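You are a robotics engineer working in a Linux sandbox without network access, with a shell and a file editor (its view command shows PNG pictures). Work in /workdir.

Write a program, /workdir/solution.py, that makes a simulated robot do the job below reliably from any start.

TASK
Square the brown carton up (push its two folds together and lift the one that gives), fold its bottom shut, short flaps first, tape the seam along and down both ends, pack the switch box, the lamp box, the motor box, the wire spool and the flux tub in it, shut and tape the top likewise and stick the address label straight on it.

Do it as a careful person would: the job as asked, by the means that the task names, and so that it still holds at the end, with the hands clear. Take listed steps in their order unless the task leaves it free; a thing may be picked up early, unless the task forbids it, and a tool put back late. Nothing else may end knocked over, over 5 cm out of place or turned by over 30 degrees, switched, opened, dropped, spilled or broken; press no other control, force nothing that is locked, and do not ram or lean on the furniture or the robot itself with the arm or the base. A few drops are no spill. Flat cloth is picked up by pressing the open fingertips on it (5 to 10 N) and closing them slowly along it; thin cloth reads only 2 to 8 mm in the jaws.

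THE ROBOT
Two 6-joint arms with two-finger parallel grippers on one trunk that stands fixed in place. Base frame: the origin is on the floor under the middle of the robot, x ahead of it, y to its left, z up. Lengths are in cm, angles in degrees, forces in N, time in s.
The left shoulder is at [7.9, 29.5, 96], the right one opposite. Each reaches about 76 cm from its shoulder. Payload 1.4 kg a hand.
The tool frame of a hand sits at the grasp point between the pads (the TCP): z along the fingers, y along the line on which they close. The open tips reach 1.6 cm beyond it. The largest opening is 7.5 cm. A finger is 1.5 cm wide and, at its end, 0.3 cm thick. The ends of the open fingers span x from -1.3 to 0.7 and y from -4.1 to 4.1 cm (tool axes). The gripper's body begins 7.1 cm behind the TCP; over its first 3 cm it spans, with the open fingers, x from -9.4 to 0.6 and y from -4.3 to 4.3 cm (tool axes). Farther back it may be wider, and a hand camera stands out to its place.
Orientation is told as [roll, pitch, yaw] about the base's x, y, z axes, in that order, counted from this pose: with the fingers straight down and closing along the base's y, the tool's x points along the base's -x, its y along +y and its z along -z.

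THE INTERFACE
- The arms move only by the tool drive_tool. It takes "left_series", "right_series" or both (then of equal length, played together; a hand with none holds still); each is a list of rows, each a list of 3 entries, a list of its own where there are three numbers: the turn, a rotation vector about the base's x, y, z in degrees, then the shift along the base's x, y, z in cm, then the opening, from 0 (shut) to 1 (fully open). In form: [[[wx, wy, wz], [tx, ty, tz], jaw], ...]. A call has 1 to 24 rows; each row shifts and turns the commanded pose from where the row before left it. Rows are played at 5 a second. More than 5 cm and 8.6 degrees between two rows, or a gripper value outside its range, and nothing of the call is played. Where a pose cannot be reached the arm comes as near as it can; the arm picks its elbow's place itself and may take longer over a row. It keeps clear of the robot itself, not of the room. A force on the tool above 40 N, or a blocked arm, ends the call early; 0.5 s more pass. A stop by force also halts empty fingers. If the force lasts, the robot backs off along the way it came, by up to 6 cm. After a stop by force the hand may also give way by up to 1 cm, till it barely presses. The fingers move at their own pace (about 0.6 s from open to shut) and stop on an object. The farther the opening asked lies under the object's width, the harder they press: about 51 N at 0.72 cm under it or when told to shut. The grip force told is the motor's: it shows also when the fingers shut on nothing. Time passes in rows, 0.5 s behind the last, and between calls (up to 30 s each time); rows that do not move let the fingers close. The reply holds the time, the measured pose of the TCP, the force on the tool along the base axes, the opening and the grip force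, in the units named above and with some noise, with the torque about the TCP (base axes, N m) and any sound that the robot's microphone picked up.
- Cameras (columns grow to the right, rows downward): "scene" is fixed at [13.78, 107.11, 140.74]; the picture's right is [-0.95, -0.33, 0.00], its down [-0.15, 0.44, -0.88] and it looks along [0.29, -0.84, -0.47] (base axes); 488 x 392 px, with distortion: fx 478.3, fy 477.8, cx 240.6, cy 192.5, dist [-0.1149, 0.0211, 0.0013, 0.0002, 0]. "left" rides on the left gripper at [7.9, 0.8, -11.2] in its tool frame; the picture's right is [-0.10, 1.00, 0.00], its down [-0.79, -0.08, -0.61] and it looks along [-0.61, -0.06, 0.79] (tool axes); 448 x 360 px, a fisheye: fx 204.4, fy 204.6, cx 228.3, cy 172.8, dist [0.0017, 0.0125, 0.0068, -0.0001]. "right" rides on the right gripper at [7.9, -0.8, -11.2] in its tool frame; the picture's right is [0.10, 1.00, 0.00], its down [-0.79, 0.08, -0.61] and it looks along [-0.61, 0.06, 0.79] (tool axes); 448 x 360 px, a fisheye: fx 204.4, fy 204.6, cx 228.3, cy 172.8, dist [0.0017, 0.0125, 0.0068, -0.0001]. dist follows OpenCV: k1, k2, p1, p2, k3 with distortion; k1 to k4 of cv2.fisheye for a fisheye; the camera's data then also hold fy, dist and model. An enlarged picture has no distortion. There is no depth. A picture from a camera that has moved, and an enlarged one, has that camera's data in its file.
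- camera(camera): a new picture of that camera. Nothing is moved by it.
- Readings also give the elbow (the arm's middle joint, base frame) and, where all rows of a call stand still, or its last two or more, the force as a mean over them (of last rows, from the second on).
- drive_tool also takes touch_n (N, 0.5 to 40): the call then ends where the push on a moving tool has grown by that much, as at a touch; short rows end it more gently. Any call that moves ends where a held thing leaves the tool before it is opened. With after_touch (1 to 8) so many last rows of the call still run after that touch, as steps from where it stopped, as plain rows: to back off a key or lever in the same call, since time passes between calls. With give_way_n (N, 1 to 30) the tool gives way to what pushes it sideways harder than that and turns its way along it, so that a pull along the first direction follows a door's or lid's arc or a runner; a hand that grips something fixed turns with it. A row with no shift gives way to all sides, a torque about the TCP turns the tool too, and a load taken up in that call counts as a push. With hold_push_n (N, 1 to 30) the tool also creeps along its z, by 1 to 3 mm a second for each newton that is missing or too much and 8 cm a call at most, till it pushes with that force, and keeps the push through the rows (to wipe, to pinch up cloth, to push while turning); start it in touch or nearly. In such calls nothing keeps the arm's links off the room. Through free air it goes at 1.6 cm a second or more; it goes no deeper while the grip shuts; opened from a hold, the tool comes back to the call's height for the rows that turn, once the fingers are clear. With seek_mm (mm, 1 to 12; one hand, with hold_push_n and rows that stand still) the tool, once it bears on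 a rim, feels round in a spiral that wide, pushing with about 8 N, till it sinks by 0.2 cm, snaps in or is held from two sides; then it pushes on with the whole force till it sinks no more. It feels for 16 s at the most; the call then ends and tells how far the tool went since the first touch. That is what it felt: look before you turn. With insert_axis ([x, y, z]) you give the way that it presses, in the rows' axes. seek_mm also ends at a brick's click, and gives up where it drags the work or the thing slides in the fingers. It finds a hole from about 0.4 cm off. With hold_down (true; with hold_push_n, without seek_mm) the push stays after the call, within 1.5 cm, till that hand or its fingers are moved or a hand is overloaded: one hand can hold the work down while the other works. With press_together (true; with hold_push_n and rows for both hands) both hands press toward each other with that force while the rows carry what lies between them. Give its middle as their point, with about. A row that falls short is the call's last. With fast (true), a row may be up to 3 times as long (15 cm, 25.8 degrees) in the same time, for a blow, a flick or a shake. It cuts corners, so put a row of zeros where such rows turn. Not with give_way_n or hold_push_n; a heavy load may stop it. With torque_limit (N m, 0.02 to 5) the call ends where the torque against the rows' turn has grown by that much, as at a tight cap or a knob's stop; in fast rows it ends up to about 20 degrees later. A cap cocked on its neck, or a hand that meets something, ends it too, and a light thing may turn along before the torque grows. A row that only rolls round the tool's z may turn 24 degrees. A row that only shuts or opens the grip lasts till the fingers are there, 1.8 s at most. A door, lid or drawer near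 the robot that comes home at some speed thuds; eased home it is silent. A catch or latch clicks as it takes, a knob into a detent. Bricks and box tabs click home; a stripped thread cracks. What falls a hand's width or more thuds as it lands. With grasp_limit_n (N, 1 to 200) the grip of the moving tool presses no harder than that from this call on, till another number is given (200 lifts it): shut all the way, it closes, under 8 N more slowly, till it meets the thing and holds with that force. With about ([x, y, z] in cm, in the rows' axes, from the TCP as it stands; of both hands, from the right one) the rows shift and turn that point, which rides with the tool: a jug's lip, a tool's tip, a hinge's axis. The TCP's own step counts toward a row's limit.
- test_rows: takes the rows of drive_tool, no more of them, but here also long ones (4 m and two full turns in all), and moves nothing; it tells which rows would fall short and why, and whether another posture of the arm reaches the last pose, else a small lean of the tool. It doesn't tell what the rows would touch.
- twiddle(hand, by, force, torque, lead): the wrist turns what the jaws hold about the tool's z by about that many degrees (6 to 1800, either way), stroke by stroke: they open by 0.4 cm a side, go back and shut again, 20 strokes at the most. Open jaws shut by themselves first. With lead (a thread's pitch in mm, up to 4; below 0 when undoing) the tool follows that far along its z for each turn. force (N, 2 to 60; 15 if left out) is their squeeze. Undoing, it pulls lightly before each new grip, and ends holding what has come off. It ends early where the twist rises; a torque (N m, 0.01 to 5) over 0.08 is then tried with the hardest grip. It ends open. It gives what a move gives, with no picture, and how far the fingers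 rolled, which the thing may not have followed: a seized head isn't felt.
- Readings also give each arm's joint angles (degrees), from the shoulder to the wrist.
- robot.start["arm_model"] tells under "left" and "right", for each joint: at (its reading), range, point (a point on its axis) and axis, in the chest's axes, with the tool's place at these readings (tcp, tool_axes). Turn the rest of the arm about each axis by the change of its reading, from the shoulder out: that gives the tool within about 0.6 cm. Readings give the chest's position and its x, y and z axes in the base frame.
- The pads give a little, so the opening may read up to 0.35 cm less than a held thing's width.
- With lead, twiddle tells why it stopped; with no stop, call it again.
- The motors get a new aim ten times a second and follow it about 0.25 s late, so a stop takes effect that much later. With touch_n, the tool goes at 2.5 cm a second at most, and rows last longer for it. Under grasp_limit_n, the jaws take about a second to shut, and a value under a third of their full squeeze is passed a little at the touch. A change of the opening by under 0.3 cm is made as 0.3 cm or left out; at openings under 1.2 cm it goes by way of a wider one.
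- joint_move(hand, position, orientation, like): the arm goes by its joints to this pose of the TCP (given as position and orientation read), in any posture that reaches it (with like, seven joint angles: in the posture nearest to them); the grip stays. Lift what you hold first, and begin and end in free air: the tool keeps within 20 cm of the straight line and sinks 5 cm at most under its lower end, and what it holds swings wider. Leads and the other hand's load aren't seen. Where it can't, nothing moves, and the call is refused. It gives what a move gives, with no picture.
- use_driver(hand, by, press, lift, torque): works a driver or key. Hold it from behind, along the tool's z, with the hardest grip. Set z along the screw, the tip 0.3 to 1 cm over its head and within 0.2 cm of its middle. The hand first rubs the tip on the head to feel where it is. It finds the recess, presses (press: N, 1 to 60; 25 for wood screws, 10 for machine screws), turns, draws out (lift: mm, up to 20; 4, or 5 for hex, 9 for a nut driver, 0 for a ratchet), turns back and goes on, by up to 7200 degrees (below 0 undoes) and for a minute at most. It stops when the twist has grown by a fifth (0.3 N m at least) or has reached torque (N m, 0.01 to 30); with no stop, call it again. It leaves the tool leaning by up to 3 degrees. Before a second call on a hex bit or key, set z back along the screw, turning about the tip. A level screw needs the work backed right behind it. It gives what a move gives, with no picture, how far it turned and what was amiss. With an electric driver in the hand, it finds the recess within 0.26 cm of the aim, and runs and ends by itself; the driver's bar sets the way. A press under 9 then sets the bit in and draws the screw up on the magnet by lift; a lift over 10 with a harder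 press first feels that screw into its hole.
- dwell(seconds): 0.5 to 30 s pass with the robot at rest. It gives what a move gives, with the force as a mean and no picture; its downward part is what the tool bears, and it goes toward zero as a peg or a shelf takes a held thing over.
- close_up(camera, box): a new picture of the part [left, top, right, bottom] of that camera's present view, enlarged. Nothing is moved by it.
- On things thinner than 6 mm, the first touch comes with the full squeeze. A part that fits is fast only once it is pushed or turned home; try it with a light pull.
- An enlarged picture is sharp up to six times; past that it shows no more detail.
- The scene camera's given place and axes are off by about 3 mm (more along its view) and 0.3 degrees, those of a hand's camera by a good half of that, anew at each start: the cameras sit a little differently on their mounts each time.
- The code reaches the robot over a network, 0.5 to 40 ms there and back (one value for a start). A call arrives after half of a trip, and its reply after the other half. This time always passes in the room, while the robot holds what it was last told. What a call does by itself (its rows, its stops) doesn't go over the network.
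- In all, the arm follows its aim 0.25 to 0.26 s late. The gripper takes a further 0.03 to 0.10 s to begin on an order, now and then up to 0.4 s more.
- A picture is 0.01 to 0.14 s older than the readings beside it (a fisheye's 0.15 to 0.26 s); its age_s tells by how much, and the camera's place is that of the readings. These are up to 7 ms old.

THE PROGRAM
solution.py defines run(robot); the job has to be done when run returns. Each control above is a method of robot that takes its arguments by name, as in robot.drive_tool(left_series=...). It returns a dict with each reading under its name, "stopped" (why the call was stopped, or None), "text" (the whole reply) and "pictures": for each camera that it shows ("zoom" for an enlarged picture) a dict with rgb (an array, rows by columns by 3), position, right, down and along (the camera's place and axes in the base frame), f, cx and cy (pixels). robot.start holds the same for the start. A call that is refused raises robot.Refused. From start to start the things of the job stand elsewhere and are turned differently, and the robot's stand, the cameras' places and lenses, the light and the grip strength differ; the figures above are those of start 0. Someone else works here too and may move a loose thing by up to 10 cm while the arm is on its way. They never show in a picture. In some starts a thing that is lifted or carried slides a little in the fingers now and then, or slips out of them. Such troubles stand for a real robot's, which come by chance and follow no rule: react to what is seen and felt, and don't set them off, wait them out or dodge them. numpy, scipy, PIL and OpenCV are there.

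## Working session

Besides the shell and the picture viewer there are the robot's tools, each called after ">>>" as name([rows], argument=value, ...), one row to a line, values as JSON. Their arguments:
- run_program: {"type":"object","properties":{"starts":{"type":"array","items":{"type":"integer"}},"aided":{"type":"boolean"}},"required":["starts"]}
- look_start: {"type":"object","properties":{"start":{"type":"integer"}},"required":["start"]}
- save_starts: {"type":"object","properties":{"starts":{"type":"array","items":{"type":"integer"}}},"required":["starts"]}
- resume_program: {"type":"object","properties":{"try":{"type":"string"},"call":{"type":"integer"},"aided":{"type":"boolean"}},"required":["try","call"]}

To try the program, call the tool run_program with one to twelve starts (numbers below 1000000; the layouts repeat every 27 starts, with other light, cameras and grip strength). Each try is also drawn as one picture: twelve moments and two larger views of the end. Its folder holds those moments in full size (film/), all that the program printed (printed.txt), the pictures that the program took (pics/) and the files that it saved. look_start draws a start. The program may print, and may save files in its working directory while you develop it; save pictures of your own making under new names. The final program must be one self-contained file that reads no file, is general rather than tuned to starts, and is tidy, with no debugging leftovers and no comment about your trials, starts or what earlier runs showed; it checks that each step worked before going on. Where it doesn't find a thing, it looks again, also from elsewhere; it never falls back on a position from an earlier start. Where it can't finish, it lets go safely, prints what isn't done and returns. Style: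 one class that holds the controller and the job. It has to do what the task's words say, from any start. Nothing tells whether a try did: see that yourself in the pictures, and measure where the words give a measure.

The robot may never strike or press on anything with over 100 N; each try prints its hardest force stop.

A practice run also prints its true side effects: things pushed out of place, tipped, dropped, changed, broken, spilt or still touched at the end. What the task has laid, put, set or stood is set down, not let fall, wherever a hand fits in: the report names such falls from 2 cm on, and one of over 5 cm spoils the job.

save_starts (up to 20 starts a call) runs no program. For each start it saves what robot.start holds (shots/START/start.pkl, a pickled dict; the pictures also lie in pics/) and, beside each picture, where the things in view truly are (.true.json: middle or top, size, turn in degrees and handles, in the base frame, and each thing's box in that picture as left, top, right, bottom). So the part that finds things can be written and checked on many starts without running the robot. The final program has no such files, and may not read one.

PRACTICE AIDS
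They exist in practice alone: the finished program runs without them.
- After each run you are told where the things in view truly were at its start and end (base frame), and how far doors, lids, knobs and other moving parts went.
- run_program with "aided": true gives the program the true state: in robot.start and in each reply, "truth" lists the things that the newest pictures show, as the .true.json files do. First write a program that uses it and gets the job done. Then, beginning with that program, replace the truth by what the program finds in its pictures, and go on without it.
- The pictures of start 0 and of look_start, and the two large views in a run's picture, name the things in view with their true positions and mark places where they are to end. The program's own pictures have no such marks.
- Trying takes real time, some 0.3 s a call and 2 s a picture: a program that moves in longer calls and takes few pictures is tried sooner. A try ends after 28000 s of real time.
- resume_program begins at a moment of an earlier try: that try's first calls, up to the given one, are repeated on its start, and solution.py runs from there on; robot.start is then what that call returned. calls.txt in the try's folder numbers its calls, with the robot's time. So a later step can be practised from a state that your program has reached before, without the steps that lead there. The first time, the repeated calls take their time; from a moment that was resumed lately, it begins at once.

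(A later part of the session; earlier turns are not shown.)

```bash
cd /workdir; sed -n 420,760p src/g_job.py
```

```text
            raise RuntimeError('the tape gun does not come down')
        self.grip('right', .8)
        self.grasp, self.load['right'], self.places['tape gun'] = None, NO_LOAD, place
        self.nudge('right', 7 * Z)

    def clear_gun_away(self):
        """Lays the gun out of the carton's way, turned so that the hand can take it from the other side for taping."""
        self.take_gun(CARRYING_GRASP)
        self.put_gun(self.gun_spot)

    # ------------------------------------------------------------ opening the carton

    def slide_flat(self):
        """Draws the flat carton with two fingertips to where both folds can be reached."""
        for attempt in range(6):
            self.retire('right')
            start = place_of(self.find('flat carton', 'left'))
            way = slide_way(start, self.flat_spot, THINGS['flat carton'].blocks, self.fixed + self.things('flat carton'))
            if (np.abs(way[0] - way[-1]) < np.array([2, 1.2, 5]) * (1 + attempt / 3)).all():
                return
            way = way[np.abs(way[:, 2] - way[0, 2]) < 55]
            T = flat(*way.T)
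            middle = T[len(T) // 2]
            points = {hand: app(T, app(inv(middle), middle[:3, 3] + [-2, 9 * SIDE[hand], .7])) for hand in HANDS}
            axes = {hand: self.upright_fingers(hand, points[hand][::4]) for hand in HANDS}
            for hand in HANDS:
                self.travel(hand, tip_pose(points[hand][0] + 4 * Z, axes[hand]), 0)

            def contact(hand, s):
                return tip_pose([np.interp(s, range(len(way)), p) for p in points[hand].T], axes[hand]), np.eye(3)

            count = int(max(norm(np.diff(p, axis=0)).sum() for p in points.values()) / 3) + 2
            self.lead(contact, [0, 0, *np.linspace(0, len(way) - 1, count)[1:], len(way) - 1], -7 * Z, [-6, -6, -7], [6, 6, -7])
            self.drive({hand: shifted(self.tool(hand), 5 * Z) for hand in HANDS})
            self.places['flat carton'] = T[-1]
        raise RuntimeError('the flat carton does not slide')

    def push_folds(self):
        """Pushes the two folds together, lifts the one that gives and bends it past square, since it springs back."""
        K = flat(*place_of(self.places['flat carton']))
        yaw, along = yaw_of(K) + 90, K[:3, 0]
        tips = {'left': TIP - .15 * Y, 'right': TIP + .9 * Y}
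        fold_x = {'left': -18, 'right': 18}

        def stance(hand, angle):
            if hand == 'left':
                return rpy(-np.interp(angle, [60, 90, 112], [26, 34, 51]), 0, yaw)
            return rpy(22 + .3 * min(angle, 90) - .3 * max(angle - 118, 0), -.15 * min(angle, 90), yaw)

        def beside(hand, out, z):
            return tip_pose(app(K, [fold_x[hand] - SIDE[hand] * out, 0, z]), stance(hand, 0), tips[hand])

        for hand, jaw in zip(HANDS, (0, .2)):
            self.travel(hand, beside(hand, 1.4, 4), jaw)
        self.drive({hand: beside(hand, 1.4, -.8) for hand in HANDS}, .8, 2)
        clear = {hand: self.tip(hand, tips[hand])[2] - TABLE + .3 for hand in HANDS}
        self.drive({hand: [beside(hand, out, clear[hand]) for out in (1.4, -1)] for hand in HANDS}, .6, 1)
        found = {hand: self.tip(hand, tips[hand]) for hand in HANDS}
        if DEBUG: DEBUG.append(('folds', *[app(inv(K), p) for p in found.values()], *clear.values()))
        if abs(norm(found['left'] - found['right']) - 36.3) > 1.2:
            self.drive({hand: [beside(hand, 1.4, .3), beside(hand, 1.4, 5)] for hand in HANDS})
            return False

        def folds(angle):
            a = np.radians(angle)
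            return {'left': found['left'], 'right': found['right'] + 15 * (Z * np.sin(a) - along * (1 - np.cos(a)))}

        def pressing(hand, angle, force):
            p = folds(angle)[hand]
            return loaded(hand, tip_pose(p, stance(hand, angle), tips[hand]), (force, p))

        for force, angle in ((8, 0), (20, 0), (20, 6), (20, 10), (18, 15), (16, 22), (14, 30), (11, 45), (9, 60), (7, 75), (5, 90), (4, 102), (5, 112)):
            push = force * unit(folds(angle)['left'] + .3 * Z - folds(angle)['right'])
            self.drive({'left': pressing('left', angle, -push * [1, 1, 0] - Z * (3 + .1 * force)), 'right': pressing('right', angle, push - 2 * Z * (angle == 0))}, .8)
            if angle < 70 and norm(self.tip('left') - self.tip('right')) < norm(folds(angle)['left'] - folds(angle)['right']) - 3.5:
                self.drive({hand: shifted(self.tool(hand), 3 * Z - 4 * SIDE[hand] * along) for hand in HANDS})
                return False
        self.drive({'left': [tip_pose(self.tip('left') - out * along + up * Z, stance('left', angle))
                             for out, up, angle in ((4, 3, 108), (9, 8, 90), (12, 15, 65))]})
        self.drive({'right': [pressing('right', angle, -5 * Z) for angle in (118, 128, 136, 142)]}, 1.2)
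        self.call('dwell', seconds=15)
        self.drive({'right': [pressing('right', angle, 0 * Z) for angle in (135, 120, 105, 95)]}, 1.2)
        self.nudge('right', 7 * along + 3 * Z)
        self.box = carton(*app(K, [-7.3, -5.6, 0])[:2], yaw_of(K), -2, lying=True)
        return True

    def square_up(self):
        for _ in range(3):
            self.box = None
            self.slide_flat()
            if self.push_folds():
                self.measure_carton(doubt=2)
                del self.places['flat carton']
                return
        raise RuntimeError('the carton does not open')

    def stand_up(self):
        for _ in range(4):
            if not self.box.lying:
                return
            self.raise_carton()
        raise RuntimeError('the carton does not stand')

    def raise_carton(self):
        """Takes the lying carton by its upper flap and stands it on the working spot."""
        before, start, depth = self.box, rim(self.box), self.box.depth
        middle, yaw = app(start, -5.6 * Z), self.box.numbers[2]
        pinch = app(inv(start) @ hinges(self.box)[1][F], [0, 0, FLAP - 1.6]) + 5.6 * Z

        def hold(s, slant, lift=0, back=0):
            tilt = 90 * (1 - s)
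            z = TABLE + 7.85 * np.sin(np.radians(tilt)) + (depth - 5.6) * np.cos(np.radians(tilt)) + lift
            C = flat(*(middle[:2] + s * (self.spot[:2] - middle[:2])), yaw + s * (self.spot[2] - yaw), z) @ turn(0, tilt)
            axes = spin(0, -22 * (1 - s)) @ zy(spin(1, -slant) @ -Z, Y)
            return C @ pose(pinch - back * axes[:, 2], axes)

        slants = np.arange(15, 61, 5)
        Q, margin = self.reach('left', np.array([[hold(0, a, 0, 5)] + [hold(s, a, 2 * s) for s in (0, .3, .6, 1)] for a in slants]))
        gap = clearance('left', Q, hand_balls('left', 5), BODY + self.fixed + self.things()).min(1)
        slant = slants[np.argmax(np.minimum(margin.min(1), 15) + 3 * np.minimum(gap, 2) - np.abs(slants - 35) / 10)]
        self.retire('right')
        self.travel('left', hold(0, slant, 0, 5), .7)
        self.arrive('left', hold(0, slant))
        self.grip('left', 0, grasp_limit_n=200)
        self.drive({'left': [hold(s, slant, 2.5 * s) for s in np.linspace(0, 1, 13)[1:]]})
        self.drive({'left': hold(1, slant)}, .7, 1)
        self.grip('left', .5)
        self.drive({'left': hold(1, slant, 0, 5)})
        self.box = carton(*self.spot, 4.5 if depth == OPEN_DEPTH else before.numbers[3], depth=depth)
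        self.measure_carton(before=before)

    def true_up(self):
        """Takes both long flaps and shears the carton just past square; if it is askew, it collapses between the hands."""
        skew, axes, flaps = self.box.numbers[3], rim(self.box)[:3, :3], hinges(self.box)[1]
        holds = {hand: pose(app(flaps[k], [along, 0, FLAP - 1.6]), axes @ zy(X - Z, Y)) for hand, k, along in (('left', F, 0), ('right', N, -4.5))}
        for hand in HANDS:
            self.travel(hand, holds[hand] @ pose(-5 * Z), .4)
        for hand in HANDS:
            self.arrive(hand, holds[hand])
            self.grip(hand, 0, grasp_limit_n=30)
        holds = {hand: shifted(self.tool(hand), -SIDE[hand] * 7.67 * np.radians(skew + 3) * axes[:, 0]) for hand in HANDS}
        for hand in HANDS * 2:
            self.arrive(hand, holds[hand], .5)
        for hand in HANDS:
            self.grip(hand, .4)
        self.draw_back()
        self.box.numbers[3] = -1
        self.measure_carton()

    def slide_carton(self, goal):
        """Takes the standing carton by its long walls between two fingertips and slides it to this place."""
        start, axes = self.box.numbers[:3].copy(), {}

        def contact(hand, s, gap=0, R=None):
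            wall = rim(self.box, start + s * (goal - start)) @ turn(2, 90 + 90 * SIDE[hand])
            return wall @ tip_pose([0, -8.15 - gap, -.45 * self.box.depth], axes[hand] if R is None else R), wall[:3, :3]

        G = grid(np.arange(-45, 46, 15), np.arange(15, 46, 10), np.arange(-180, 180, 30))
        stances = spin(2, 90 + G[:, 0]) @ spin(1, G[:, 1]) @ zy(X, Y) @ spin(2, G[:, 2])
        for hand in HANDS:
            Q, margin = self.reach(hand, np.array([contact(hand, s, gap, stances)[0] for s, gap in ((0, 0), (0, 2.5), (.5, 0), (1, 0), (1, 2.5))]))
            balls = hand_balls(hand, 0)
            gap = np.minimum(clearance(hand, Q[0], balls[balls[:, 2] < -1], plates(self.box)), clearance(hand, Q, balls, self.room('carton')).min(0))
            axes[hand] = stances[np.argmax(np.minimum(margin.min(0), 12) / 3 + 3 * np.minimum(gap, 1.5) - np.abs(G[:, :2]) @ [.02, .02])]
            self.travel(hand, contact(hand, 0, 2.5)[0], 0)
        self.drive({hand: contact(hand, 0)[0] for hand in HANDS}, 1)
        self.lead(contact, [0, *np.linspace(0, 1, int(norm((goal - start) / [2.5, 2.5, 8])) + 2), 1], 4 * Y, [-3, 4, -1], [3, 4, 1])
        self.drive({hand: contact(hand, 1, 2.5)[0] for hand in HANDS}, 1)
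        self.box.numbers[:3] = goal
        self.measure_carton(doubt=1.5)

    def set_carton_right(self):
        """Keeps the carton square and on the working spot, where the arms reach all of it."""
        for _ in range(4):
            if self.box.depth == OPEN_DEPTH and self.box.numbers[4:].max() < 45 and not -6 < self.box.numbers[3] < 3:
                self.true_up()
            elif (np.abs(self.box.numbers[:3] - self.spot) > [2.8, 3.5, 8]).any():
                self.slide_carton(self.spot)

    # ------------------------------------------------------------ flaps

    def on_flaps(self, flaps, stance, radius, out, along=(0, 0)):
        """The contact for lead(): each hand's fingertip on its flap, this far from the hinge and outside the card."""
        S = rim(self.box)

        def contact(hand, angle, out=out, radius=radius):
            k = HANDS.index(hand)
            axes = flap_axes(self.box, flaps[k], angle)
            return tip_pose(app(axes, [along[k], out, radius]), S[:3, :3] @ stance(hand, angle)), axes[:3, :3]
        return contact

    def draw_back(self, far=5):
        self.drive({hand: self.tool(hand) @ pose(-far * Z) for hand in HANDS})

    def fold_short_flaps(self):
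        """Folds them in and presses one after the other down into the carton, so that they stay shut."""
        def stance(hand, angle):
            s = np.interp(angle, SHORT_ANGLES, range(3))
            A, B = SHORT_STANCES[hand][min(int(s), 1):][:2]
            return blend(pose(R=A), pose(R=B), s - min(int(s), 1))[:3, :3]

        for _ in range(3):
            self.set_carton_right()
            start = self.box.numbers[4:6].copy()
            if start.min() > 80:
                return
            on_flap = self.on_flaps((L, R), stance, 5.8, .5)

            def contact(hand, angle, out=.5):
                return on_flap(hand, angle, out, np.interp(angle, [10, 45], [4.8, 5.8]))

            for hand, angle in zip(HANDS, start):
                self.travel(hand, contact(hand, angle, 3)[0], 0)
                self.arrive(hand, contact(hand, angle, 1.6)[0], 1)
            stages = [start] + [np.maximum(start, a) for a in (-30, -15, 0, 8, 18, 30, 45, 60, 78, 96, 115) if a > start.min()]
            stages += [(115, 135), (115, 150), (115, 162), (115, 162), (115, 120), (135, 120), (150, 120), (162, 120), (162, 120), (120, 115)]
            self.lead(contact, stages, -2 * Y, [-3, -7, -3], [3, 0, 3])
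            self.lead(contact, [(120, 115), 60], 0 * Y, 0, 0)
            self.draw_back()
            self.box.numbers[3:6] = 2 if self.box.depth == OPEN_DEPTH else self.box.numbers[3], 90, 90
            self.measure_carton((L, R))
        if self.box.numbers[4:6].min() < 70:
            raise RuntimeError('the short flaps do not stay shut')

    def fold_long_flaps(self):
        for _ in range(3):
            self.set_carton_right()
            start = self.box.numbers[[4 + F, 4 + N]]
            contact = self.on_flaps((F, N), lambda hand, angle: LONG_STANCES[hand], 6, .5, (-1, 1))
            for hand, angle in zip(HANDS, start):
                self.travel(hand, contact(hand, angle, 2.5)[0], 0)
            self.lead(contact, [start] + [np.maximum(start, a) for a in (10, 22, 36, 50, 65, 80, 92, 98, 98) if a > start.min()], -2 * Y, [-3, -9, -3], [3, 0, 3])
            self.lead(contact, [96, 60, 30], 0 * Y, 0, 0)
            self.draw_back()
            self.box.numbers[6:] = 50
            self.measure_carton((N, F), 1.5)
            if self.box.numbers[6:].min() > 40:
                return
        raise RuntimeError('the long flaps do not stay folded')

    def spread_short_flaps(self):
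        """Bends them outward to make room for the hand."""
        for _ in range(3):
            self.set_carton_right()
            start = self.box.numbers[4:6].copy()
            contact = self.on_flaps((L, R), lambda hand, angle: SPREAD_STANCES[hand], 6, -.5)
            for hand, angle in zip(HANDS, start):
                self.travel(hand, contact(hand, angle, -2, 9.5)[0], 0)
            self.drive({hand: contact(hand, angle, -1.5)[0] for hand, angle in zip(HANDS, start)})
            self.lead(contact, [start] + [np.minimum(start, a) for a in (0, -10, -22, -36, -52, -68, -85)], 2 * Y, [-3, 0, -3], [3, 7, 3])
            self.drive({hand: [contact(hand, angle, out)[0] for angle, out in ((-60, -.5), (-35, -1), (-20, -2.5))] for hand in HANDS}, 1.5)
            self.drive({hand: shifted(self.tool(hand), 4 * Z) for hand in HANDS})
            self.box.numbers[4:6] = -40
            self.measure_carton((L, R))
            if self.box.numbers[4:6].max() < -25:
                return
        raise RuntimeError('the short flaps do not stay open')

    # ------------------------------------------------------------ taping

    def roll(self, S, way):
        """Rolls the gun through these stations, keeping it on the seam; returns where the roller has got to."""
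        drift = 0
        for x, z, lean, along, down in way:
            T = shifted(gun_on_carton(S, x, z, lean), drift * S[:3, 1]) @ self.grasp
            self.drive({'right': self.bearing('right', T, S[:3, :3] @ [along, 0, down])}, .8)
            roller = app(inv(S) @ self.tool('right') @ inv(self.grasp), ROLLER)
            drift = np.clip(drift - .7 * roller[1], -1, 1)
        return roller

    def press_down(self, T, force):
        self.drive({'left': loaded('left', T, (-Z * force, app(T, TIP)))}, 1)

    def tape(self):
        """Tapes the seam, and once more if the pictures show a gap."""
        for again in (False, True):
            self.set_carton_right()
            self.box.numbers[6:] = 50
            self.run_tape()
            views = self.measure_carton()
            views.append(self.look('right', app(rim(self.box), [10.85, 0, -2]), 20, self.box.numbers[2] - 45, 40, 15))
            seam, *ends = tape_shown(views, self.box)
            if DEBUG: DEBUG.append(('tape', seam, *ends))
            if seam > .85 and min(ends) > .45 or again and seam > .6:
                return
        raise RuntimeError('the tape does not hold')

    def run_tape(self):
        """Holds the long flaps shut with the left hand and rolls the tape up one end, along the seam and down the other."""
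        self.retire('left')
        self.take_gun(TAPING_GRASP)
        S = rim(self.box)
        self.travel('right', gun_on_carton(S, 14.5, -5, -20) @ self.grasp)
        self.check_gun()
        self.travel('left', S @ tip_pose([-7.5, 0, 7.8], END_HOLD), .9)
        for z, jaw, force in ((4.3, .8, 0), (2.5, .65, 5), (1, .5, 10), (.2, .42, 13)):
            self.jaw['left'] = jaw
            self.press_down(S @ tip_pose([-7.5, 0, z], END_HOLD), force)
        self.box.numbers[4:] = 90
        if self.roll(S, TAPE_START)[0] > 10.6:
            self.roll(S, [(8, 2.4, -20, 0, 0), (8.5, 2, -20, 0, 0)])
        self.check_gun()
        self.roll(S, TAPE_FIRST_HALF)
        self.drive({'left': [S @ tip_pose([-8, 0, z], END_HOLD) for z in (0, 3)]}, 1)
        self.travel('left', S @ tip_pose([-1, 6.5, 3], SIDE_HOLD), 0)
        self.press_down(S @ tip_pose([-1, 5.7, .5], SIDE_HOLD), 14)
        self.check_gun()
        self.roll(S, TAPE_SECOND_HALF)
        for z, push in ((-5.6, 6.5), (-6.1, 8.5), (-6.6, 10.5)):
            self.roll(S, [(-12.1, z, 54, push, 0)])
            if 'rip' in self.sounds():
                break
        for lean, push in ((52, 3), (44, 3), (36, 3), (30, 4), (24, 5), (18, 6)):
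            self.roll(S, [(-12.1, z, lean, push, 0)])
            if 'snap' in self.sounds():
                break
        self.roll(S, [(-12.3, z, lean, 0, 0), (-16.5, z, lean, 0, 0)])
        self.drive({'left': [S @ tip_pose(p, SIDE_HOLD) for p in ([-1, 5.7, .5], [-1, 6.2, 3.5])]})
        self.retire('left')
        self.drive({'right': self.bearing('right', gun_on_carton(S, -18, 4, lean) @ self.grasp)}, 2)
        self.put_gun(self.gun_spot)

    # ------------------------------------------------------------ turning the carton over

    def lay_down(self):
        for _ in range(4):
            if self.box.lying:
                return
            self.set_carton_right()
            self.tip_over()
        raise RuntimeError('the carton does not tip over')

    def tip_over(self):
        """Tips the carton between two fingertips, and lets its taped end down on the far one."""
        before, G = self.box, flat(*self.box.numbers[:3])
        stances = {hand: G[:3, :3] @ TIP_STANCES[hand] for hand in HANDS}

        def tilted(angle):
            return G @ pose([0, 7.85 - 17.2 * min(angle / 48, 1), 0], spin(0, -angle))

        def pin(hand, angle, gap, force):
```

```bash
cd /workdir; sed -n 760,1020p src/g_job.py; cat src/devrun.py
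```

```text
        def pin(hand, angle, gap, force):
            K = tilted(angle)
            out = K[:3, 1] * SIDE[hand]
            p = app(K, [0, 0, 13.3] if hand == 'left' else [0, -15.7, 16.7]) + out * (.3 + gap)
            return loaded(hand, tip_pose(p, stances[hand]), (-out * force, p))

        for hand in HANDS:
            self.travel(hand, pin(hand, 0, 2.5, 0), 0)
        self.drive({hand: [pin(hand, 0, 0, 0)] + [pin(hand, angle, 0, 4 * (angle < 50)) for angle in np.linspace(0, 54, 15)] for hand in HANDS}, 1)
        self.nudge('right', 4 * Z - 4 * G[:3, 1])
        way = []
        for angle in range(60, 91, 6):
            back = np.interp(angle, [54, 84, 90], [4.5, 2, -1.5])
            p = app(tilted(angle), OPEN_DEPTH * Z) + back * stances['left'][:, 2] - Z * (.8 + .25 * back)
            way.append(tip_pose(np.maximum(p, [-99, -99, TABLE + 1.6]), stances['left']))
        self.drive({'left': way}, .6)
        self.nudge('left', 2 * G[:3, 1] + 7 * Z)
        self.box = carton(*app(G, [0, -3.2, 0])[:2], before.numbers[2] + 2.5, -before.numbers[3], depth=SHUT_DEPTH, lying=True)
        self.measure_carton(doubt=2.5, before=before)

    # ------------------------------------------------------------ packing

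    def inside(self):
        """The carton's walls and flaps as thick blocks that leave only its inside free."""
        return [box for wall, flap, half in zip(*hinges(self.box), HALF_WALL)
                for box in placed_blocks(wall, [block(-30, 30, -.18, 20, -20, 0)]) + placed_blocks(flap, [block(.5 - half, half - .5, -.18, 10, 0, FLAP)])]

    def plan_pick(self, name):
        """The tool's pose on a thing, the hand's pitch and the width between the fingers."""
        (length, breadth, height), T = SIZES[name], self.places[name]
        yaws = np.arange(-120, 121, 10) if length == breadth else yaw_of(T) + np.arange(0, 360, 90 if length < 6.3 else 180)
        angles, axes = orientations(yaws, np.arange(-10, 46, 5), np.arange(-20, 21, 5))
        widths = np.where(np.abs(wrap(angles[:, 0] - yaw_of(T), 180)) < 45, breadth, length)
        poses = tip_pose(app(T, Z * (height - PINCH_DEPTH)), axes)
        Q, margin = self.reach('left', np.array([poses, shifted(poses, 5 * Z)]))
        score = np.minimum(margin.min(0), 20) / 15 - 9 * (margin.min(0) < 3) - np.abs(angles[:, 1] - SLOTS[name][2]) / 15 - np.abs(angles[:, 2]) / 8 - (widths > breadth)
        for width in set(widths):
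            score[widths == width] += 4 * np.minimum(clearance('left', Q[0, widths == width], hand_balls('left', min(width + 2.2, 7.5)), self.room(name, 'tray')), .6)
        best = score.argmax()
        return poses[best], angles[best, 1], widths[best]

    def plan_place(self, name, pitch, width):
        """The tool's poses from over the carton down to a thing's place in it."""
        (length, breadth, height), S, walls, balls = SIZES[name], rim(self.box), self.inside(), hand_balls('left', width + .8)
        half = np.array([length + breadth - width, width, height]) / 2
        angles, axes = orientations(yaw_of(S) + np.arange(-30, 31, 10) * (1 if length == breadth else .33), pitch + np.arange(-15, 16, 5), np.arange(-8, 9, 4))
        held = axes @ rpy(0, -pitch, 0).T
        middle = app(S, [*SLOTS[name][:2], .75 - self.box.depth]) + Z * (np.abs(held[:, 2]) @ half)[:, None]
        tips = middle + held[:, :, 2] * (half[2] - PINCH_DEPTH)
        Q, margin = self.reach('left', tip_pose(tips, axes))
        score = np.minimum(margin, 15) / 10 + 3 * np.minimum(clearance('left', Q, balls, walls), 1.3)
        best = np.argmax(score - np.abs(angles - [yaw_of(S), pitch, 0]) @ [.05 * (length > breadth), .067, .067])
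        (yaw, pitch, roll), (x, y, z) = angles[best], app(inv(S), tips[best])
        way = [tip_pose(tips[best], axes[best])]
        for up in (3.5, 7, 11, 15, FLAP + 3.5 - z):
            G = grid(x + np.arange(-3, 4) * (up > 4), [y, y * .6 if up > 4 else y], pitch + np.arange(0, 11, 2.5))
            poses = tip_pose(app(S, np.c_[G[:, :2], np.full(len(G), z + up)]), rpy(roll, -G[:, 2], yaw))
            Q, margin = self.reach('left', poses)
            score = np.minimum(margin, 12) / 3 + 2 * np.minimum(clearance('left', Q, balls, walls), 2) - np.maximum(np.abs(G[:, 0]) - 6, 0)
            best = np.argmax(score - np.abs(G - [x, y, pitch]) @ [.15, .1, .03])
            x, y, pitch = G[best]
            way.append(poses[best])
        return way[::-1]

    def pick(self, name):
        """Lifts a thing; returns the hand's pitch and the width between the fingers."""
        for _ in range(4):
            T, pitch, width = self.plan_pick(name)
            self.travel('left', shifted(T, 6 * Z), min((width + 2.2) / 7.5, 1))
            if not self.still_there(name, 'left'):
                continue
            self.arrive('left', T)
            self.grip('left', 0, grasp_limit_n=20)
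            if abs(self.width('left') - width) < .7:
                self.held = name
                self.load['left'] = load_balls(inv(T) @ self.places.pop(name), np.array([[0, 0, SIZES[name][2] / 2, norm(SIZES[name]) / 2 - .8]]))
                self.nudge('left', 6 * Z, 1.5)
                return pitch, width
            self.grip('left', min((width + 2.2) / 7.5, 1))
            self.nudge('left', 6 * Z)
            self.find(name, 'left')
        raise RuntimeError('the %s cannot be grasped' % name)

    def put_in(self, name, pitch, width):
        way = self.plan_place(name, pitch, width)
        self.travel('left', way[0])
        self.drive({'left': way[1:-1] + [shifted(way[-1], Z)]}, 2)
        if self.width('left') < width - 1:
            raise RuntimeError('the %s is lost' % name)
        self.drive({'left': shifted(way[-1], .1 * Z)}, .5, 1)
        self.grip('left', (width + 1) / 7.5)
        self.held, self.load['left'] = None, NO_LOAD
        self.drive({'left': way[-2::-1]}, 2)

    def in_carton(self, name):
        """Whether a thing shows on the carton's floor, from where the hand is or else from over the middle."""
        S, views = rim(self.box), [self.see('left')]
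        for elevation in (None, 90, 105):
            if elevation:
                views.append(self.look('left', app(S, -9 * Z), 32, yaw_of(S), elevation, 8))
            T = locate(views[-1:], name, area_round(S, 12), TABLE + .8)
            if T is not None and (np.abs(app(inv(S), T[:3, 3])[:2]) < [10, 7]).all():
                return True
        return False

    def pack(self, name):
        self.set_carton_right()
        self.retire('right')
        if name not in self.places:
            if self.in_carton(name):
                return
            self.places[name] = self.lost_at
        self.find(name, 'left')
        self.put_in(name, *self.pick(name))
        if not self.in_carton(name):
            print('The %s was set down in the carton, but is hidden there.' % name)

    # ------------------------------------------------------------ the label

    def peel_label(self):
        """Peels the label off its feeder by its free end; returns the tool's pose in the label's frame."""
        G, K = grid(np.arange(0, 41, 5), np.arange(10, 41, 5), np.arange(-10, 41, 10)), self.find('label', 'right')
        Q, margin = self.reach('right', np.array([[K @ label_grasp(*g, back) for back in (0, 4)] for g in G]))
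        gap = clearance('right', Q, hand_balls('right', 2.6), self.room('label')).min(1)
        slant, pitch, twist = G[np.argmax(np.minimum(margin.min(1), 10) + 3 * np.minimum(gap, 1.5) - np.abs(G - [15, 15, 0]) @ [.05, .08, .08])]
        self.travel('right', K @ label_grasp(slant, pitch, twist, 4), .35)
        self.arrive('right', K @ label_grasp(slant, pitch, twist), 1)
        self.grip('right', 0, grasp_limit_n=200)
        T = self.tool('right')
        self.drive({'right': [shifted(T, K[:3, :3] @ shift) for shift in ([-.3, 0, 1], [-1, 0, 2.5], [-2, 0, 4.5], [-4, 0, 7.5])]}, .7)
        grasp = tip_pose(1.5 * X, zy(spin(2, slant + 3) @ X, -Z))
        self.load['right'] = load_balls(inv(grasp), np.array([(x, 0, -.1 * x, 2.8) for x in (3, 6.5)]))
        return grasp

    def over_carton(self, x, z, tilt):
        return rim(self.box) @ pose([x, LABEL_Y, z], spin(1, tilt)) @ self.label_grasp

    def take_label(self):
        """Brings the label over the carton, where the other hand's camera sees how it sits in the fingers."""
        for _ in range(3):
            if self.label_grasp is None:
                self.set_carton_right()
                self.retire('left')
                self.label_grasp = self.peel_label()
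            self.travel('right', self.over_carton(-3.5, 8, 30))
            T, yaw = self.tool('right') @ inv(self.label_grasp) @ turn(1, 8), self.box.numbers[2]
            views = [self.look('left', app(T, 4.5 * X), 20, yaw + azimuth, elevation, 15) for azimuth, elevation in ((65, 65), (140, 40))]
            (x, y, _, yaw, _, _), score = fit_label(views, T, [.4, .5, .3, 6, 5, 3])
            if score > .5:
                self.label_grasp = inv(pose([x, y, 0], spin(2, yaw))) @ self.label_grasp
                return self.retire('left')
            self.label_grasp, self.load['right'] = None, NO_LOAD
        raise RuntimeError('the label does not come off')

    def stick_label(self):
        """Sets the label's far end on the carton, lays the rest down, slides the fingers off and presses it on."""
        self.take_label()
        self.arrive('right', self.over_carton(-2.8, 7.5, 30), 1)
        self.rows = 6
        self.drive({'right': [self.over_carton(*k) for k in ((-2.8, 6, 30), (-3.2, 5, 30), (-3.8, 3.5, 28), (-4.2, 2, 25), (-4.3, 1.1, 22))]}, .6, 1)
        self.grip('right', .12)
        self.drive({'right': self.over_carton(-7.3, 1.1, 22)}, .5)
        self.label_grasp, self.load['right'] = None, NO_LOAD
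        self.nudge('right', 4 * Z)

    def press_label(self):
        points = app(rim(self.box), [[x, LABEL_Y, .3] for x in (3.6, 1.2, -1.2, -3.6)])
        axes = self.upright_fingers('right', points)
        self.travel('right', tip_pose(points[0] + 3 * Z, axes), .3)
        for p in points:
            T = tip_pose(p, axes)
            self.drive({'right': [shifted(T, Z), loaded('right', T, (-8 * Z, p))]}, 1, 2)
            self.drive({'right': shifted(T, 1.5 * Z)}, 1)
        self.nudge('right', 3 * Z)
        self.rows = 24
        views = self.measure_carton()
        best, score = fit_label(views, rim(self.box) @ pose([-4.5, LABEL_Y, .1]), [1, .7, .1, 5, 0, 0])
        if score < .4:
            raise RuntimeError('the label is not to be seen on the carton')
        print('The label sits %.0f degrees off straight.' % abs(best[3]))

    # ------------------------------------------------------------ tidying up

    def put_gun_back(self):
        """Slides the carton off the gun's first place, if it stands on it, and lays the gun there."""
        home, ways = placed_blocks(self.gun_home, THINGS['tape gun'].blocks + [block(-11, -1, -6.5, 3, 0, 6)]), np.arange(0, 18.)
        for room in (2.5, 1.2, .8):
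            G = flat(*self.box.numbers[:3])
            lack = cramping(shifted(G, ways[:, None] * G[:3, 1]), [block(-10.85, 10.85, -7.85, 7.85, 0, 1)], home + self.things(), room)
            far = ways[np.argmin(lack + .02 * ways)]
            if not far:
                break
            self.slide_carton(self.box.numbers[:3] + np.r_[far * G[:2, 1], 0])
        self.retire('left')
        self.take_gun(CARRYING_GRASP)
        self.put_gun(self.gun_home)

    # ------------------------------------------------------------ the whole job

    def steps(self):
        shutting = [('folding the short flaps of the %s', self.fold_short_flaps), ('folding the long flaps of the %s', self.fold_long_flaps), ('taping the %s', self.tape)]
        return ([('finding the things', self.survey), ('clearing the gun away', self.clear_gun_away), ('squaring the carton', self.square_up),
                 ('standing it bottom up', self.stand_up)] + [(text % 'bottom', step) for text, step in shutting]
                + [('tipping it over', self.lay_down), ('standing it upright', self.stand_up), ('opening its top', self.spread_short_flaps)]
                + [('packing the ' + name, lambda name=name: self.pack(name)) for name in SLOTS] + [(text % 'top', step) for text, step in shutting]
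                + [('sticking the label on', self.stick_label), ('pressing it down', self.press_label), ('putting the gun back', self.put_gun_back),
                   ('taking the hands away', self.retire)])

    def free_hand(self, hand):
        """After a mishap: sets down what the hand carries, or notes where it was lost, and takes the hand away."""
        self.call('dwell', seconds=.5)
        self.settle(hand, self.bearing(hand, self.read(hand)))
        T, empty = self.tool(hand), self.jaw[hand] > 0 or self.width(hand) < 1.5
        if hand == 'right' and self.grasp is not None:
            if not empty:
                self.nudge(hand, 2 * Z)
                return self.put_gun(self.gun_spot)
            self.places['tape gun'], self.grasp = flat(*place_of(T @ inv(self.grasp))), None
        elif hand == 'right' and self.label_grasp is not None:
            return self.nudge(hand, 3 * Z)
        elif hand == 'left' and self.held:
            name, self.held, self.lost_at = self.held, None, flat(*place_of(T), TABLE + .2)
            if not empty:
                self.nudge(hand, 2 * Z)
                return self.put_in(name, np.degrees(np.arcsin(norm(T[:2, 2]))), self.width(hand))
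        self.load[hand] = NO_LOAD
        self.grip(hand, max(self.jaw[hand], .35))
        self.drive({hand: shifted(T @ pose(-3 * Z), 2 * Z)}, 1.5)

    def let_go(self):
        for action in (self.free_hand, self.retire):
            for hand in HANDS:
                try:
                    action(hand)
                except Exception as trouble:
                    print('While letting go: %s.' % trouble)

    def attempt(self, text, step):
        for again in range(4):
            try:
                if again and self.box and 'flat carton' not in self.places:
                    self.measure_carton((L, R, N, F) if self.box.numbers[4:].min() < 80 else (), 2)
                step()
                return True
            except Exception as trouble:
                print('Trouble in %s: %s.' % (text, trouble))
                self.let_go()
        return False

    def work(self):
        steps = self.steps()
        while steps and self.attempt(*steps[0]):
            steps.pop(0)
        print('Not done: %s.' % ', '.join(text for text, _ in steps) if steps else 'The carton is packed, taped and labelled.')


def run(robot):
    Packer(robot).work()
import sys; sys.path.insert(0,'/workdir/src')
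from lib import *
import lib, traceback
DEV=dict(truth_carton=False, upto=99, hooks=None)
class Dev(Packer):
    def __init__(s,robot):
        Packer.__init__(s,robot); s.n=0; s.truth={}; s.fresh={}; s.views=[]; s.stage=0; s.cpu=time.process_time(); s.t0=time.time()
        s.startno=int(re.findall(r'start(\d+)',os.getcwd())[-1]); s.logf=open('log.txt','w'); s.quiet=False
        s.note_truth(robot.start)
        if s.now['time_s']>0:
            fs=sorted(glob.glob('/workdir/runs/*_start%d/state_*.pkl'%s.startno),key=os.path.getmtime)[::-1]; best=None
            for f in fs:
                d=pickle.load(open(f,'rb')); c=abs(d['t']-s.now['time_s'])+sum(norm((d['at'][h]-s.read(h))[:3,3]) for h in HANDS)
                if best is None or c<best[0]-1e-6: best=(c,f,d)
            s.log('resume',best[:2]); s.__dict__.update(best[2]['state'])
            if s.stage>2: s.places.pop('flat carton',0)
            if s.stage==1: s.share_out_bench(); s.log('  spots',s.flat_spot,s.spot,place_of(s.gun_spot))
    def log(s,*a): print('#%d t%.0f'%(s.n,s.now['time_s']),*a,file=s.logf,flush=True)
    def note_truth(s,r):
        if r.get('truth'): s.fresh={t['name']:t for t in r['truth']}; s.truth.update(s.fresh)
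    def call(s,control,**kw):
        s.flush(); r=Packer.call(s,control,**kw); s.n+=1; s.note_truth(r)
        s.rips=getattr(s,'rips','')[-30:]+('r' if 'rip' in s.sounds() else '.')
        extra=[l[:150] for l in r['text'].split('\n') if ('heard' in l.lower() and re.sub('rip|heard|[ ,:]','',l)) or 'out of reach' in l]
        if r['stopped'] or extra and 'snap' not in extra[0] or control=='joint_move': s.log('  !',sys._getframe(1).f_code.co_name,s.where(),r['stopped'],*extra)
        return r
    def flush(s):
        for d in DEBUG[getattr(s,'flushed',1):]:
            if d[0] in('tape','held label','carton','folds'): s.log('  dbg',*[np.round(x,2) if not isinstance(x,str) else x for x in d])
        s.flushed=len(DEBUG)
    def check_gun(s):
        g0=s.grasp; Packer.check_gun(s); D=s.grasp@inv(g0); g=s.fresh.get('blue tape gun'); G=s.tool('right')@inv(s.grasp)
        s.log('  seat',('/'+s.where()).split('/')[-2],'kept' if g0 is s.grasp else 'turn %.1f'%rvec(inv(g0)@s.grasp)[1],s.grasp[:3,3].round(1),'true axis',(G[:3,:3].T@(g['centre']-G[:3,3])).round(1) if g else '')
    def in_carton(s,name):
        n=s.n; r=Packer.in_carton(s,name); t=s.truth.get(name)
        s.log('  in carton',name,r,s.n-n,'%.2f'%DEBUG[-1][1],np.round(DEBUG[-1][2],2),(app(inv(rim(s.box)),t['centre']).round(1),t['tilt']) if t else ''); return r
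    def let_go(s):
        s.log('TROUBLE',traceback.format_exc()[-420:].replace('\n',' | ')); Packer.let_go(s)
    def where(s):
        return '/'.join(f.name for f in traceback.extract_stack() if f.filename.endswith('g_job.py') and f.name not in('play','drive','call','<lambda>','swing'))
    def true_box(s):
        t={k.replace('brown carton','').strip():v for k,v in s.fresh.items() if k.startswith('brown carton')}
        w=[180-v['now'] if 'back' in k else v['now'] for k,v in t.items() if k.endswith('wall')]; th=np.radians(w[0] if w else getattr(s,'shear',90)); s.shear=np.degrees(th)
        v=np.array([np.cos(th),-np.sin(th),0])*7.5; mid={'front':-v+Y*.17,'back':v-Y*.17,'left':-X*10.67,'right':X*10.67}; A=[];B=[]
        for k,p in t.items():
            w=k.split()
            if k=='': A.append(mid['front']); B.append(p['centre'])
            elif k.endswith('wall'): A.append(mid[w[0]]); B.append(p['centre'])
            elif k.endswith('flap'): A.append(mid[w[0]]+Z*(5.6 if w[0] in('front','back') else 5.2)*(1 if w[1]=='top' else -1)); B.append(p['pivot'])
        if len(A)<3: return None
        A=np.array(A);B=np.array(B);Rr=Rotation.align_vectors(B-B.mean(0),A-A.mean(0))[0].as_matrix(); C=pose(B.mean(0)-Rr@A.mean(0),Rr)
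        S0=rim(s.box) if s.box else flat(0,0,-90)@turn(0,90); lying=abs(C[2,2])<.7; want=S0[:3,2] if s.box and s.box.lying==lying else Z if not lying else -S0[:3,1]
        e=np.sign(C[:3,2]@want); x=C[:3,0]*np.sign(C[:3,0]@S0[:3,0]); z=e*C[:3,2]; S=pose(C[:3,3]+5.6*z,np.column_stack([x,np.cross(z,x),z])); fl=[0]*4; sk=0
        for k,m in mid.items():
            l=app(inv(S)@C,m); i=(L if l[0]<0 else R) if k in('left','right') else (N if l[1]<0 else F); fl[i]=s.truth.get('brown carton %s %s flap'%(k,'top' if e>0 else 'bottom'),{}).get('now',0)
            if i==F: sk=np.degrees(np.arctan2(l[0],l[1]))
        b=carton(*S[:2,3],yaw_of(S),sk,fl,s.box.depth if s.box else OPEN_DEPTH,lying); b.tilt=norm(rvec(inv(rim(b))@S)); b.dz=S[2,3]-rim(b)[2,3]; return b
    def see(s,hand):
        v=Packer.see(s,hand)
        if s.stage:
            w=SimpleNamespace(**v.__dict__); w.rgb=np.clip(v.rgb/1.3,0,255).astype(np.uint8)
            s.views.append(dict(view=w,where=s.where(),stage=s.stage,n=s.n,truth=dict(s.fresh),box=pickle.loads(pickle.dumps(s.box)),true_box=s.true_box() if s.box else None,tool={h:s.tool(h) for h in HANDS},grasp=s.grasp,places=dict(s.places),width={h:s.width(h) for h in HANDS}))
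        return v
    def measure_carton(s,*a,**k):
        exp=s.box.numbers.copy(); r=Packer.measure_carton(s,*a,**k); b=s.true_box(); e='sc %.2f ev %.0f/%.0f'%DEBUG[-1][1:4]; s.flushed=len(DEBUG)
        if b is None: s.log('  carton',exp.round(1),'->',s.box.numbers.round(1),e); return r
        s.log('  carton',b.numbers.round().astype(int),'tilt %.0f dz %.1f'%(b.tilt,b.dz) if b.tilt>2.5 or abs(b.dz)>.4 else '','off',(s.box.numbers-b.numbers)[:4].round(1),(s.box.numbers-b.numbers)[4:].round().astype(int),e)
        if DEV['truth_carton']: s.box=b
        return r
    def find(s,name,hand):
        n=s.n; T=Packer.find(s,name,hand)
        try: E=inv(true_pose(s.truth,name))@T; e='off %s %.1f'%(E[:3,3].round(1),wrap(yaw_of(E),180))
        except KeyError: e=''
        s.log('  found',name,place_of(T).round(1),e,'%.2f'%DEBUG[-1][1]); return T
    def still_there(s,name,hand):
        k=len(DEBUG); r=Packer.still_there(s,name,hand)
        if not r: s.log('  NOT still there',name,DEBUG[k:k+1])
        return r
    def travel(s,hand,T,jaw=None):
        t=time.process_time()
        try: return Packer.travel(s,hand,T,jaw)
        except RuntimeError:
            q,m=s.reach(hand,T); s.log('  travel failed',hand,T[:3,3],q.round(),'margin %.0f'%m,'gaps',clearance(hand,np.array([s.posture(hand),q]),s.balls(hand),s.room(),s.arm(OTHER[hand]))); raise
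        finally:
            if time.process_time()-t>3: s.log('  slow travel',s.where(),'%.0fs'%(time.process_time()-t))
    def drive(s,ways,*a,**k):
        for h,w in ways.items():
            q,m=s.reach(h,np.reshape(w,(-1,4,4)))
            if m.min()<0: s.log('  beyond reach',h,s.where(),'%.0f'%m.min(),q[m.argmin()].round())
        r=Packer.drive(s,ways,*a,**k)
        if DEV['hooks']: DEV['hooks'](s,ways)
        return r
    def roll(s,S,way):
        s.rips=''; r=Packer.roll(s,S,way); b=s.true_box(); g=s.fresh.get('blue tape gun')
        s.log('  roll',way[-1],s.rips,s.sounds(),r.round(1),'box',(b.numbers-s.box.numbers)[:3].round(1) if b else '','gun off',(S[:3,:3].T@(g['centre']-(s.tool('right')@inv(s.grasp))[:3,3])).round(1) if g else ''); return r
    def dump(s):
        keep={k:v for k,v in s.__dict__.items() if k not in('robot','now','views','logf','n','cpu','t0','startno','flushed')}
        pickle.dump(dict(state=keep,t=s.now['time_s'],at={h:s.read(h) for h in HANDS}),open('state_%02d.pkl'%s.stage,'wb'))
        pickle.dump(s.views,open('views.pkl','wb'))
    def go(s):
        steps=s.steps(); text=''
        try:
            while s.stage<min(len(steps),DEV['upto']):
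                text,step=steps[s.stage]; s.log('==',s.stage,text,'real %.0f cpu %.0f'%(time.time()-s.t0,time.process_time()-s.cpu))
                if not s.attempt(text,step): raise RuntimeError('gave up')
                s.stage+=1; s.flush()
                if s.stage==1: s.log('  spots',s.flat_spot,s.spot,place_of(s.gun_spot),'edge',s.edge)
                s.dump()
            s.log('== done','real %.0f cpu %.0f'%(time.time()-s.t0,time.process_time()-s.cpu)); print('done')
        except Exception as e:
            s.log('FAILED',text,traceback.format_exc()[-700:]); print('FAILED',s.stage,repr(e)[:100]); pickle.dump(s.views,open('views.pkl','wb'))

def trace(*names):
    def hook(s,ways):
        w=s.where()
        if not any(n in w for n in names): return
        c=s.fresh.get('brown carton',{}); a=[180-v['now'] if 'back' in k else v['now'] for k,v in s.fresh.items() if k.endswith('wall')]
        s.log('   ',w.split('/')[-1],'wall %.0f'%(a[0] if a else -1),(s.true_box() or s.box).numbers.round(0) if s.box else np.round(c.get('centre',[]),1),*['%s %s lag %s F %s'%(h[0],s.tip(h).round(1),(s.tip(h)-app(np.reshape(ways[h],(-1,4,4))[-1],TIP)).round(1),np.round(s.now[h+'_contact_force'])) for h in ways])
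    DEV['hooks']=hook

def trace_tape(zoom=None,zbox=[250,60,440,215],when=lambda p:True):
    ims=[]
    def hook(s,ways):
        if not s.where().endswith('roll'): return
        b=s.true_box() or s.box; S=rim(b); G=inv(S)@s.tool('right')@inv(s.grasp); g=s.fresh.get('blue tape gun'); snd=re.findall(r'heard: (.*)',s.now['text'])
        W=inv(rim(s.box))@np.reshape(ways['right'],(-1,4,4))[-1]@inv(s.grasp); true=''
        if not when(app(G,ROLLER)): return
        if g:
            c=app(inv(S),g['centre']); v=c-app(inv(S),g['handles'][0]); l=np.degrees(np.arctan2(v[0],-v[2])-np.arctan2(1.72,9.38)); side=np.degrees(np.arcsin(v[1]/norm(v)))
            true='TRUE %s lean %.0f side %.0f tilt %s'%((c+spin(1,-l)@np.column_stack([-Z,X,-Y])@ROLLER).round(1),l,side,g['tilt'])
        s.log('    aim',app(W,ROLLER).round(1),'read',app(G,ROLLER).round(1),'%.0f'%np.degrees(np.arctan2(G[0,0],-G[2,0])),true,'F',(S[:3,:3].T@s.now['right_contact_force']).round(),'box',(b.numbers-s.box.numbers)[:3].round(1),'%.0f'%getattr(b,'tilt',0),snd)
        if zoom and zoom(app(G,ROLLER)):
            ims.append([s.robot.camera(camera=k)['pictures'][k]['rgb'] for k in HANDS]+[s.robot.close_up(camera='scene',box=zbox)['pictures']['zoom']['rgb']]); pickle.dump(ims,open('tape.pkl','wb'))
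    DEV['hooks']=hook
```

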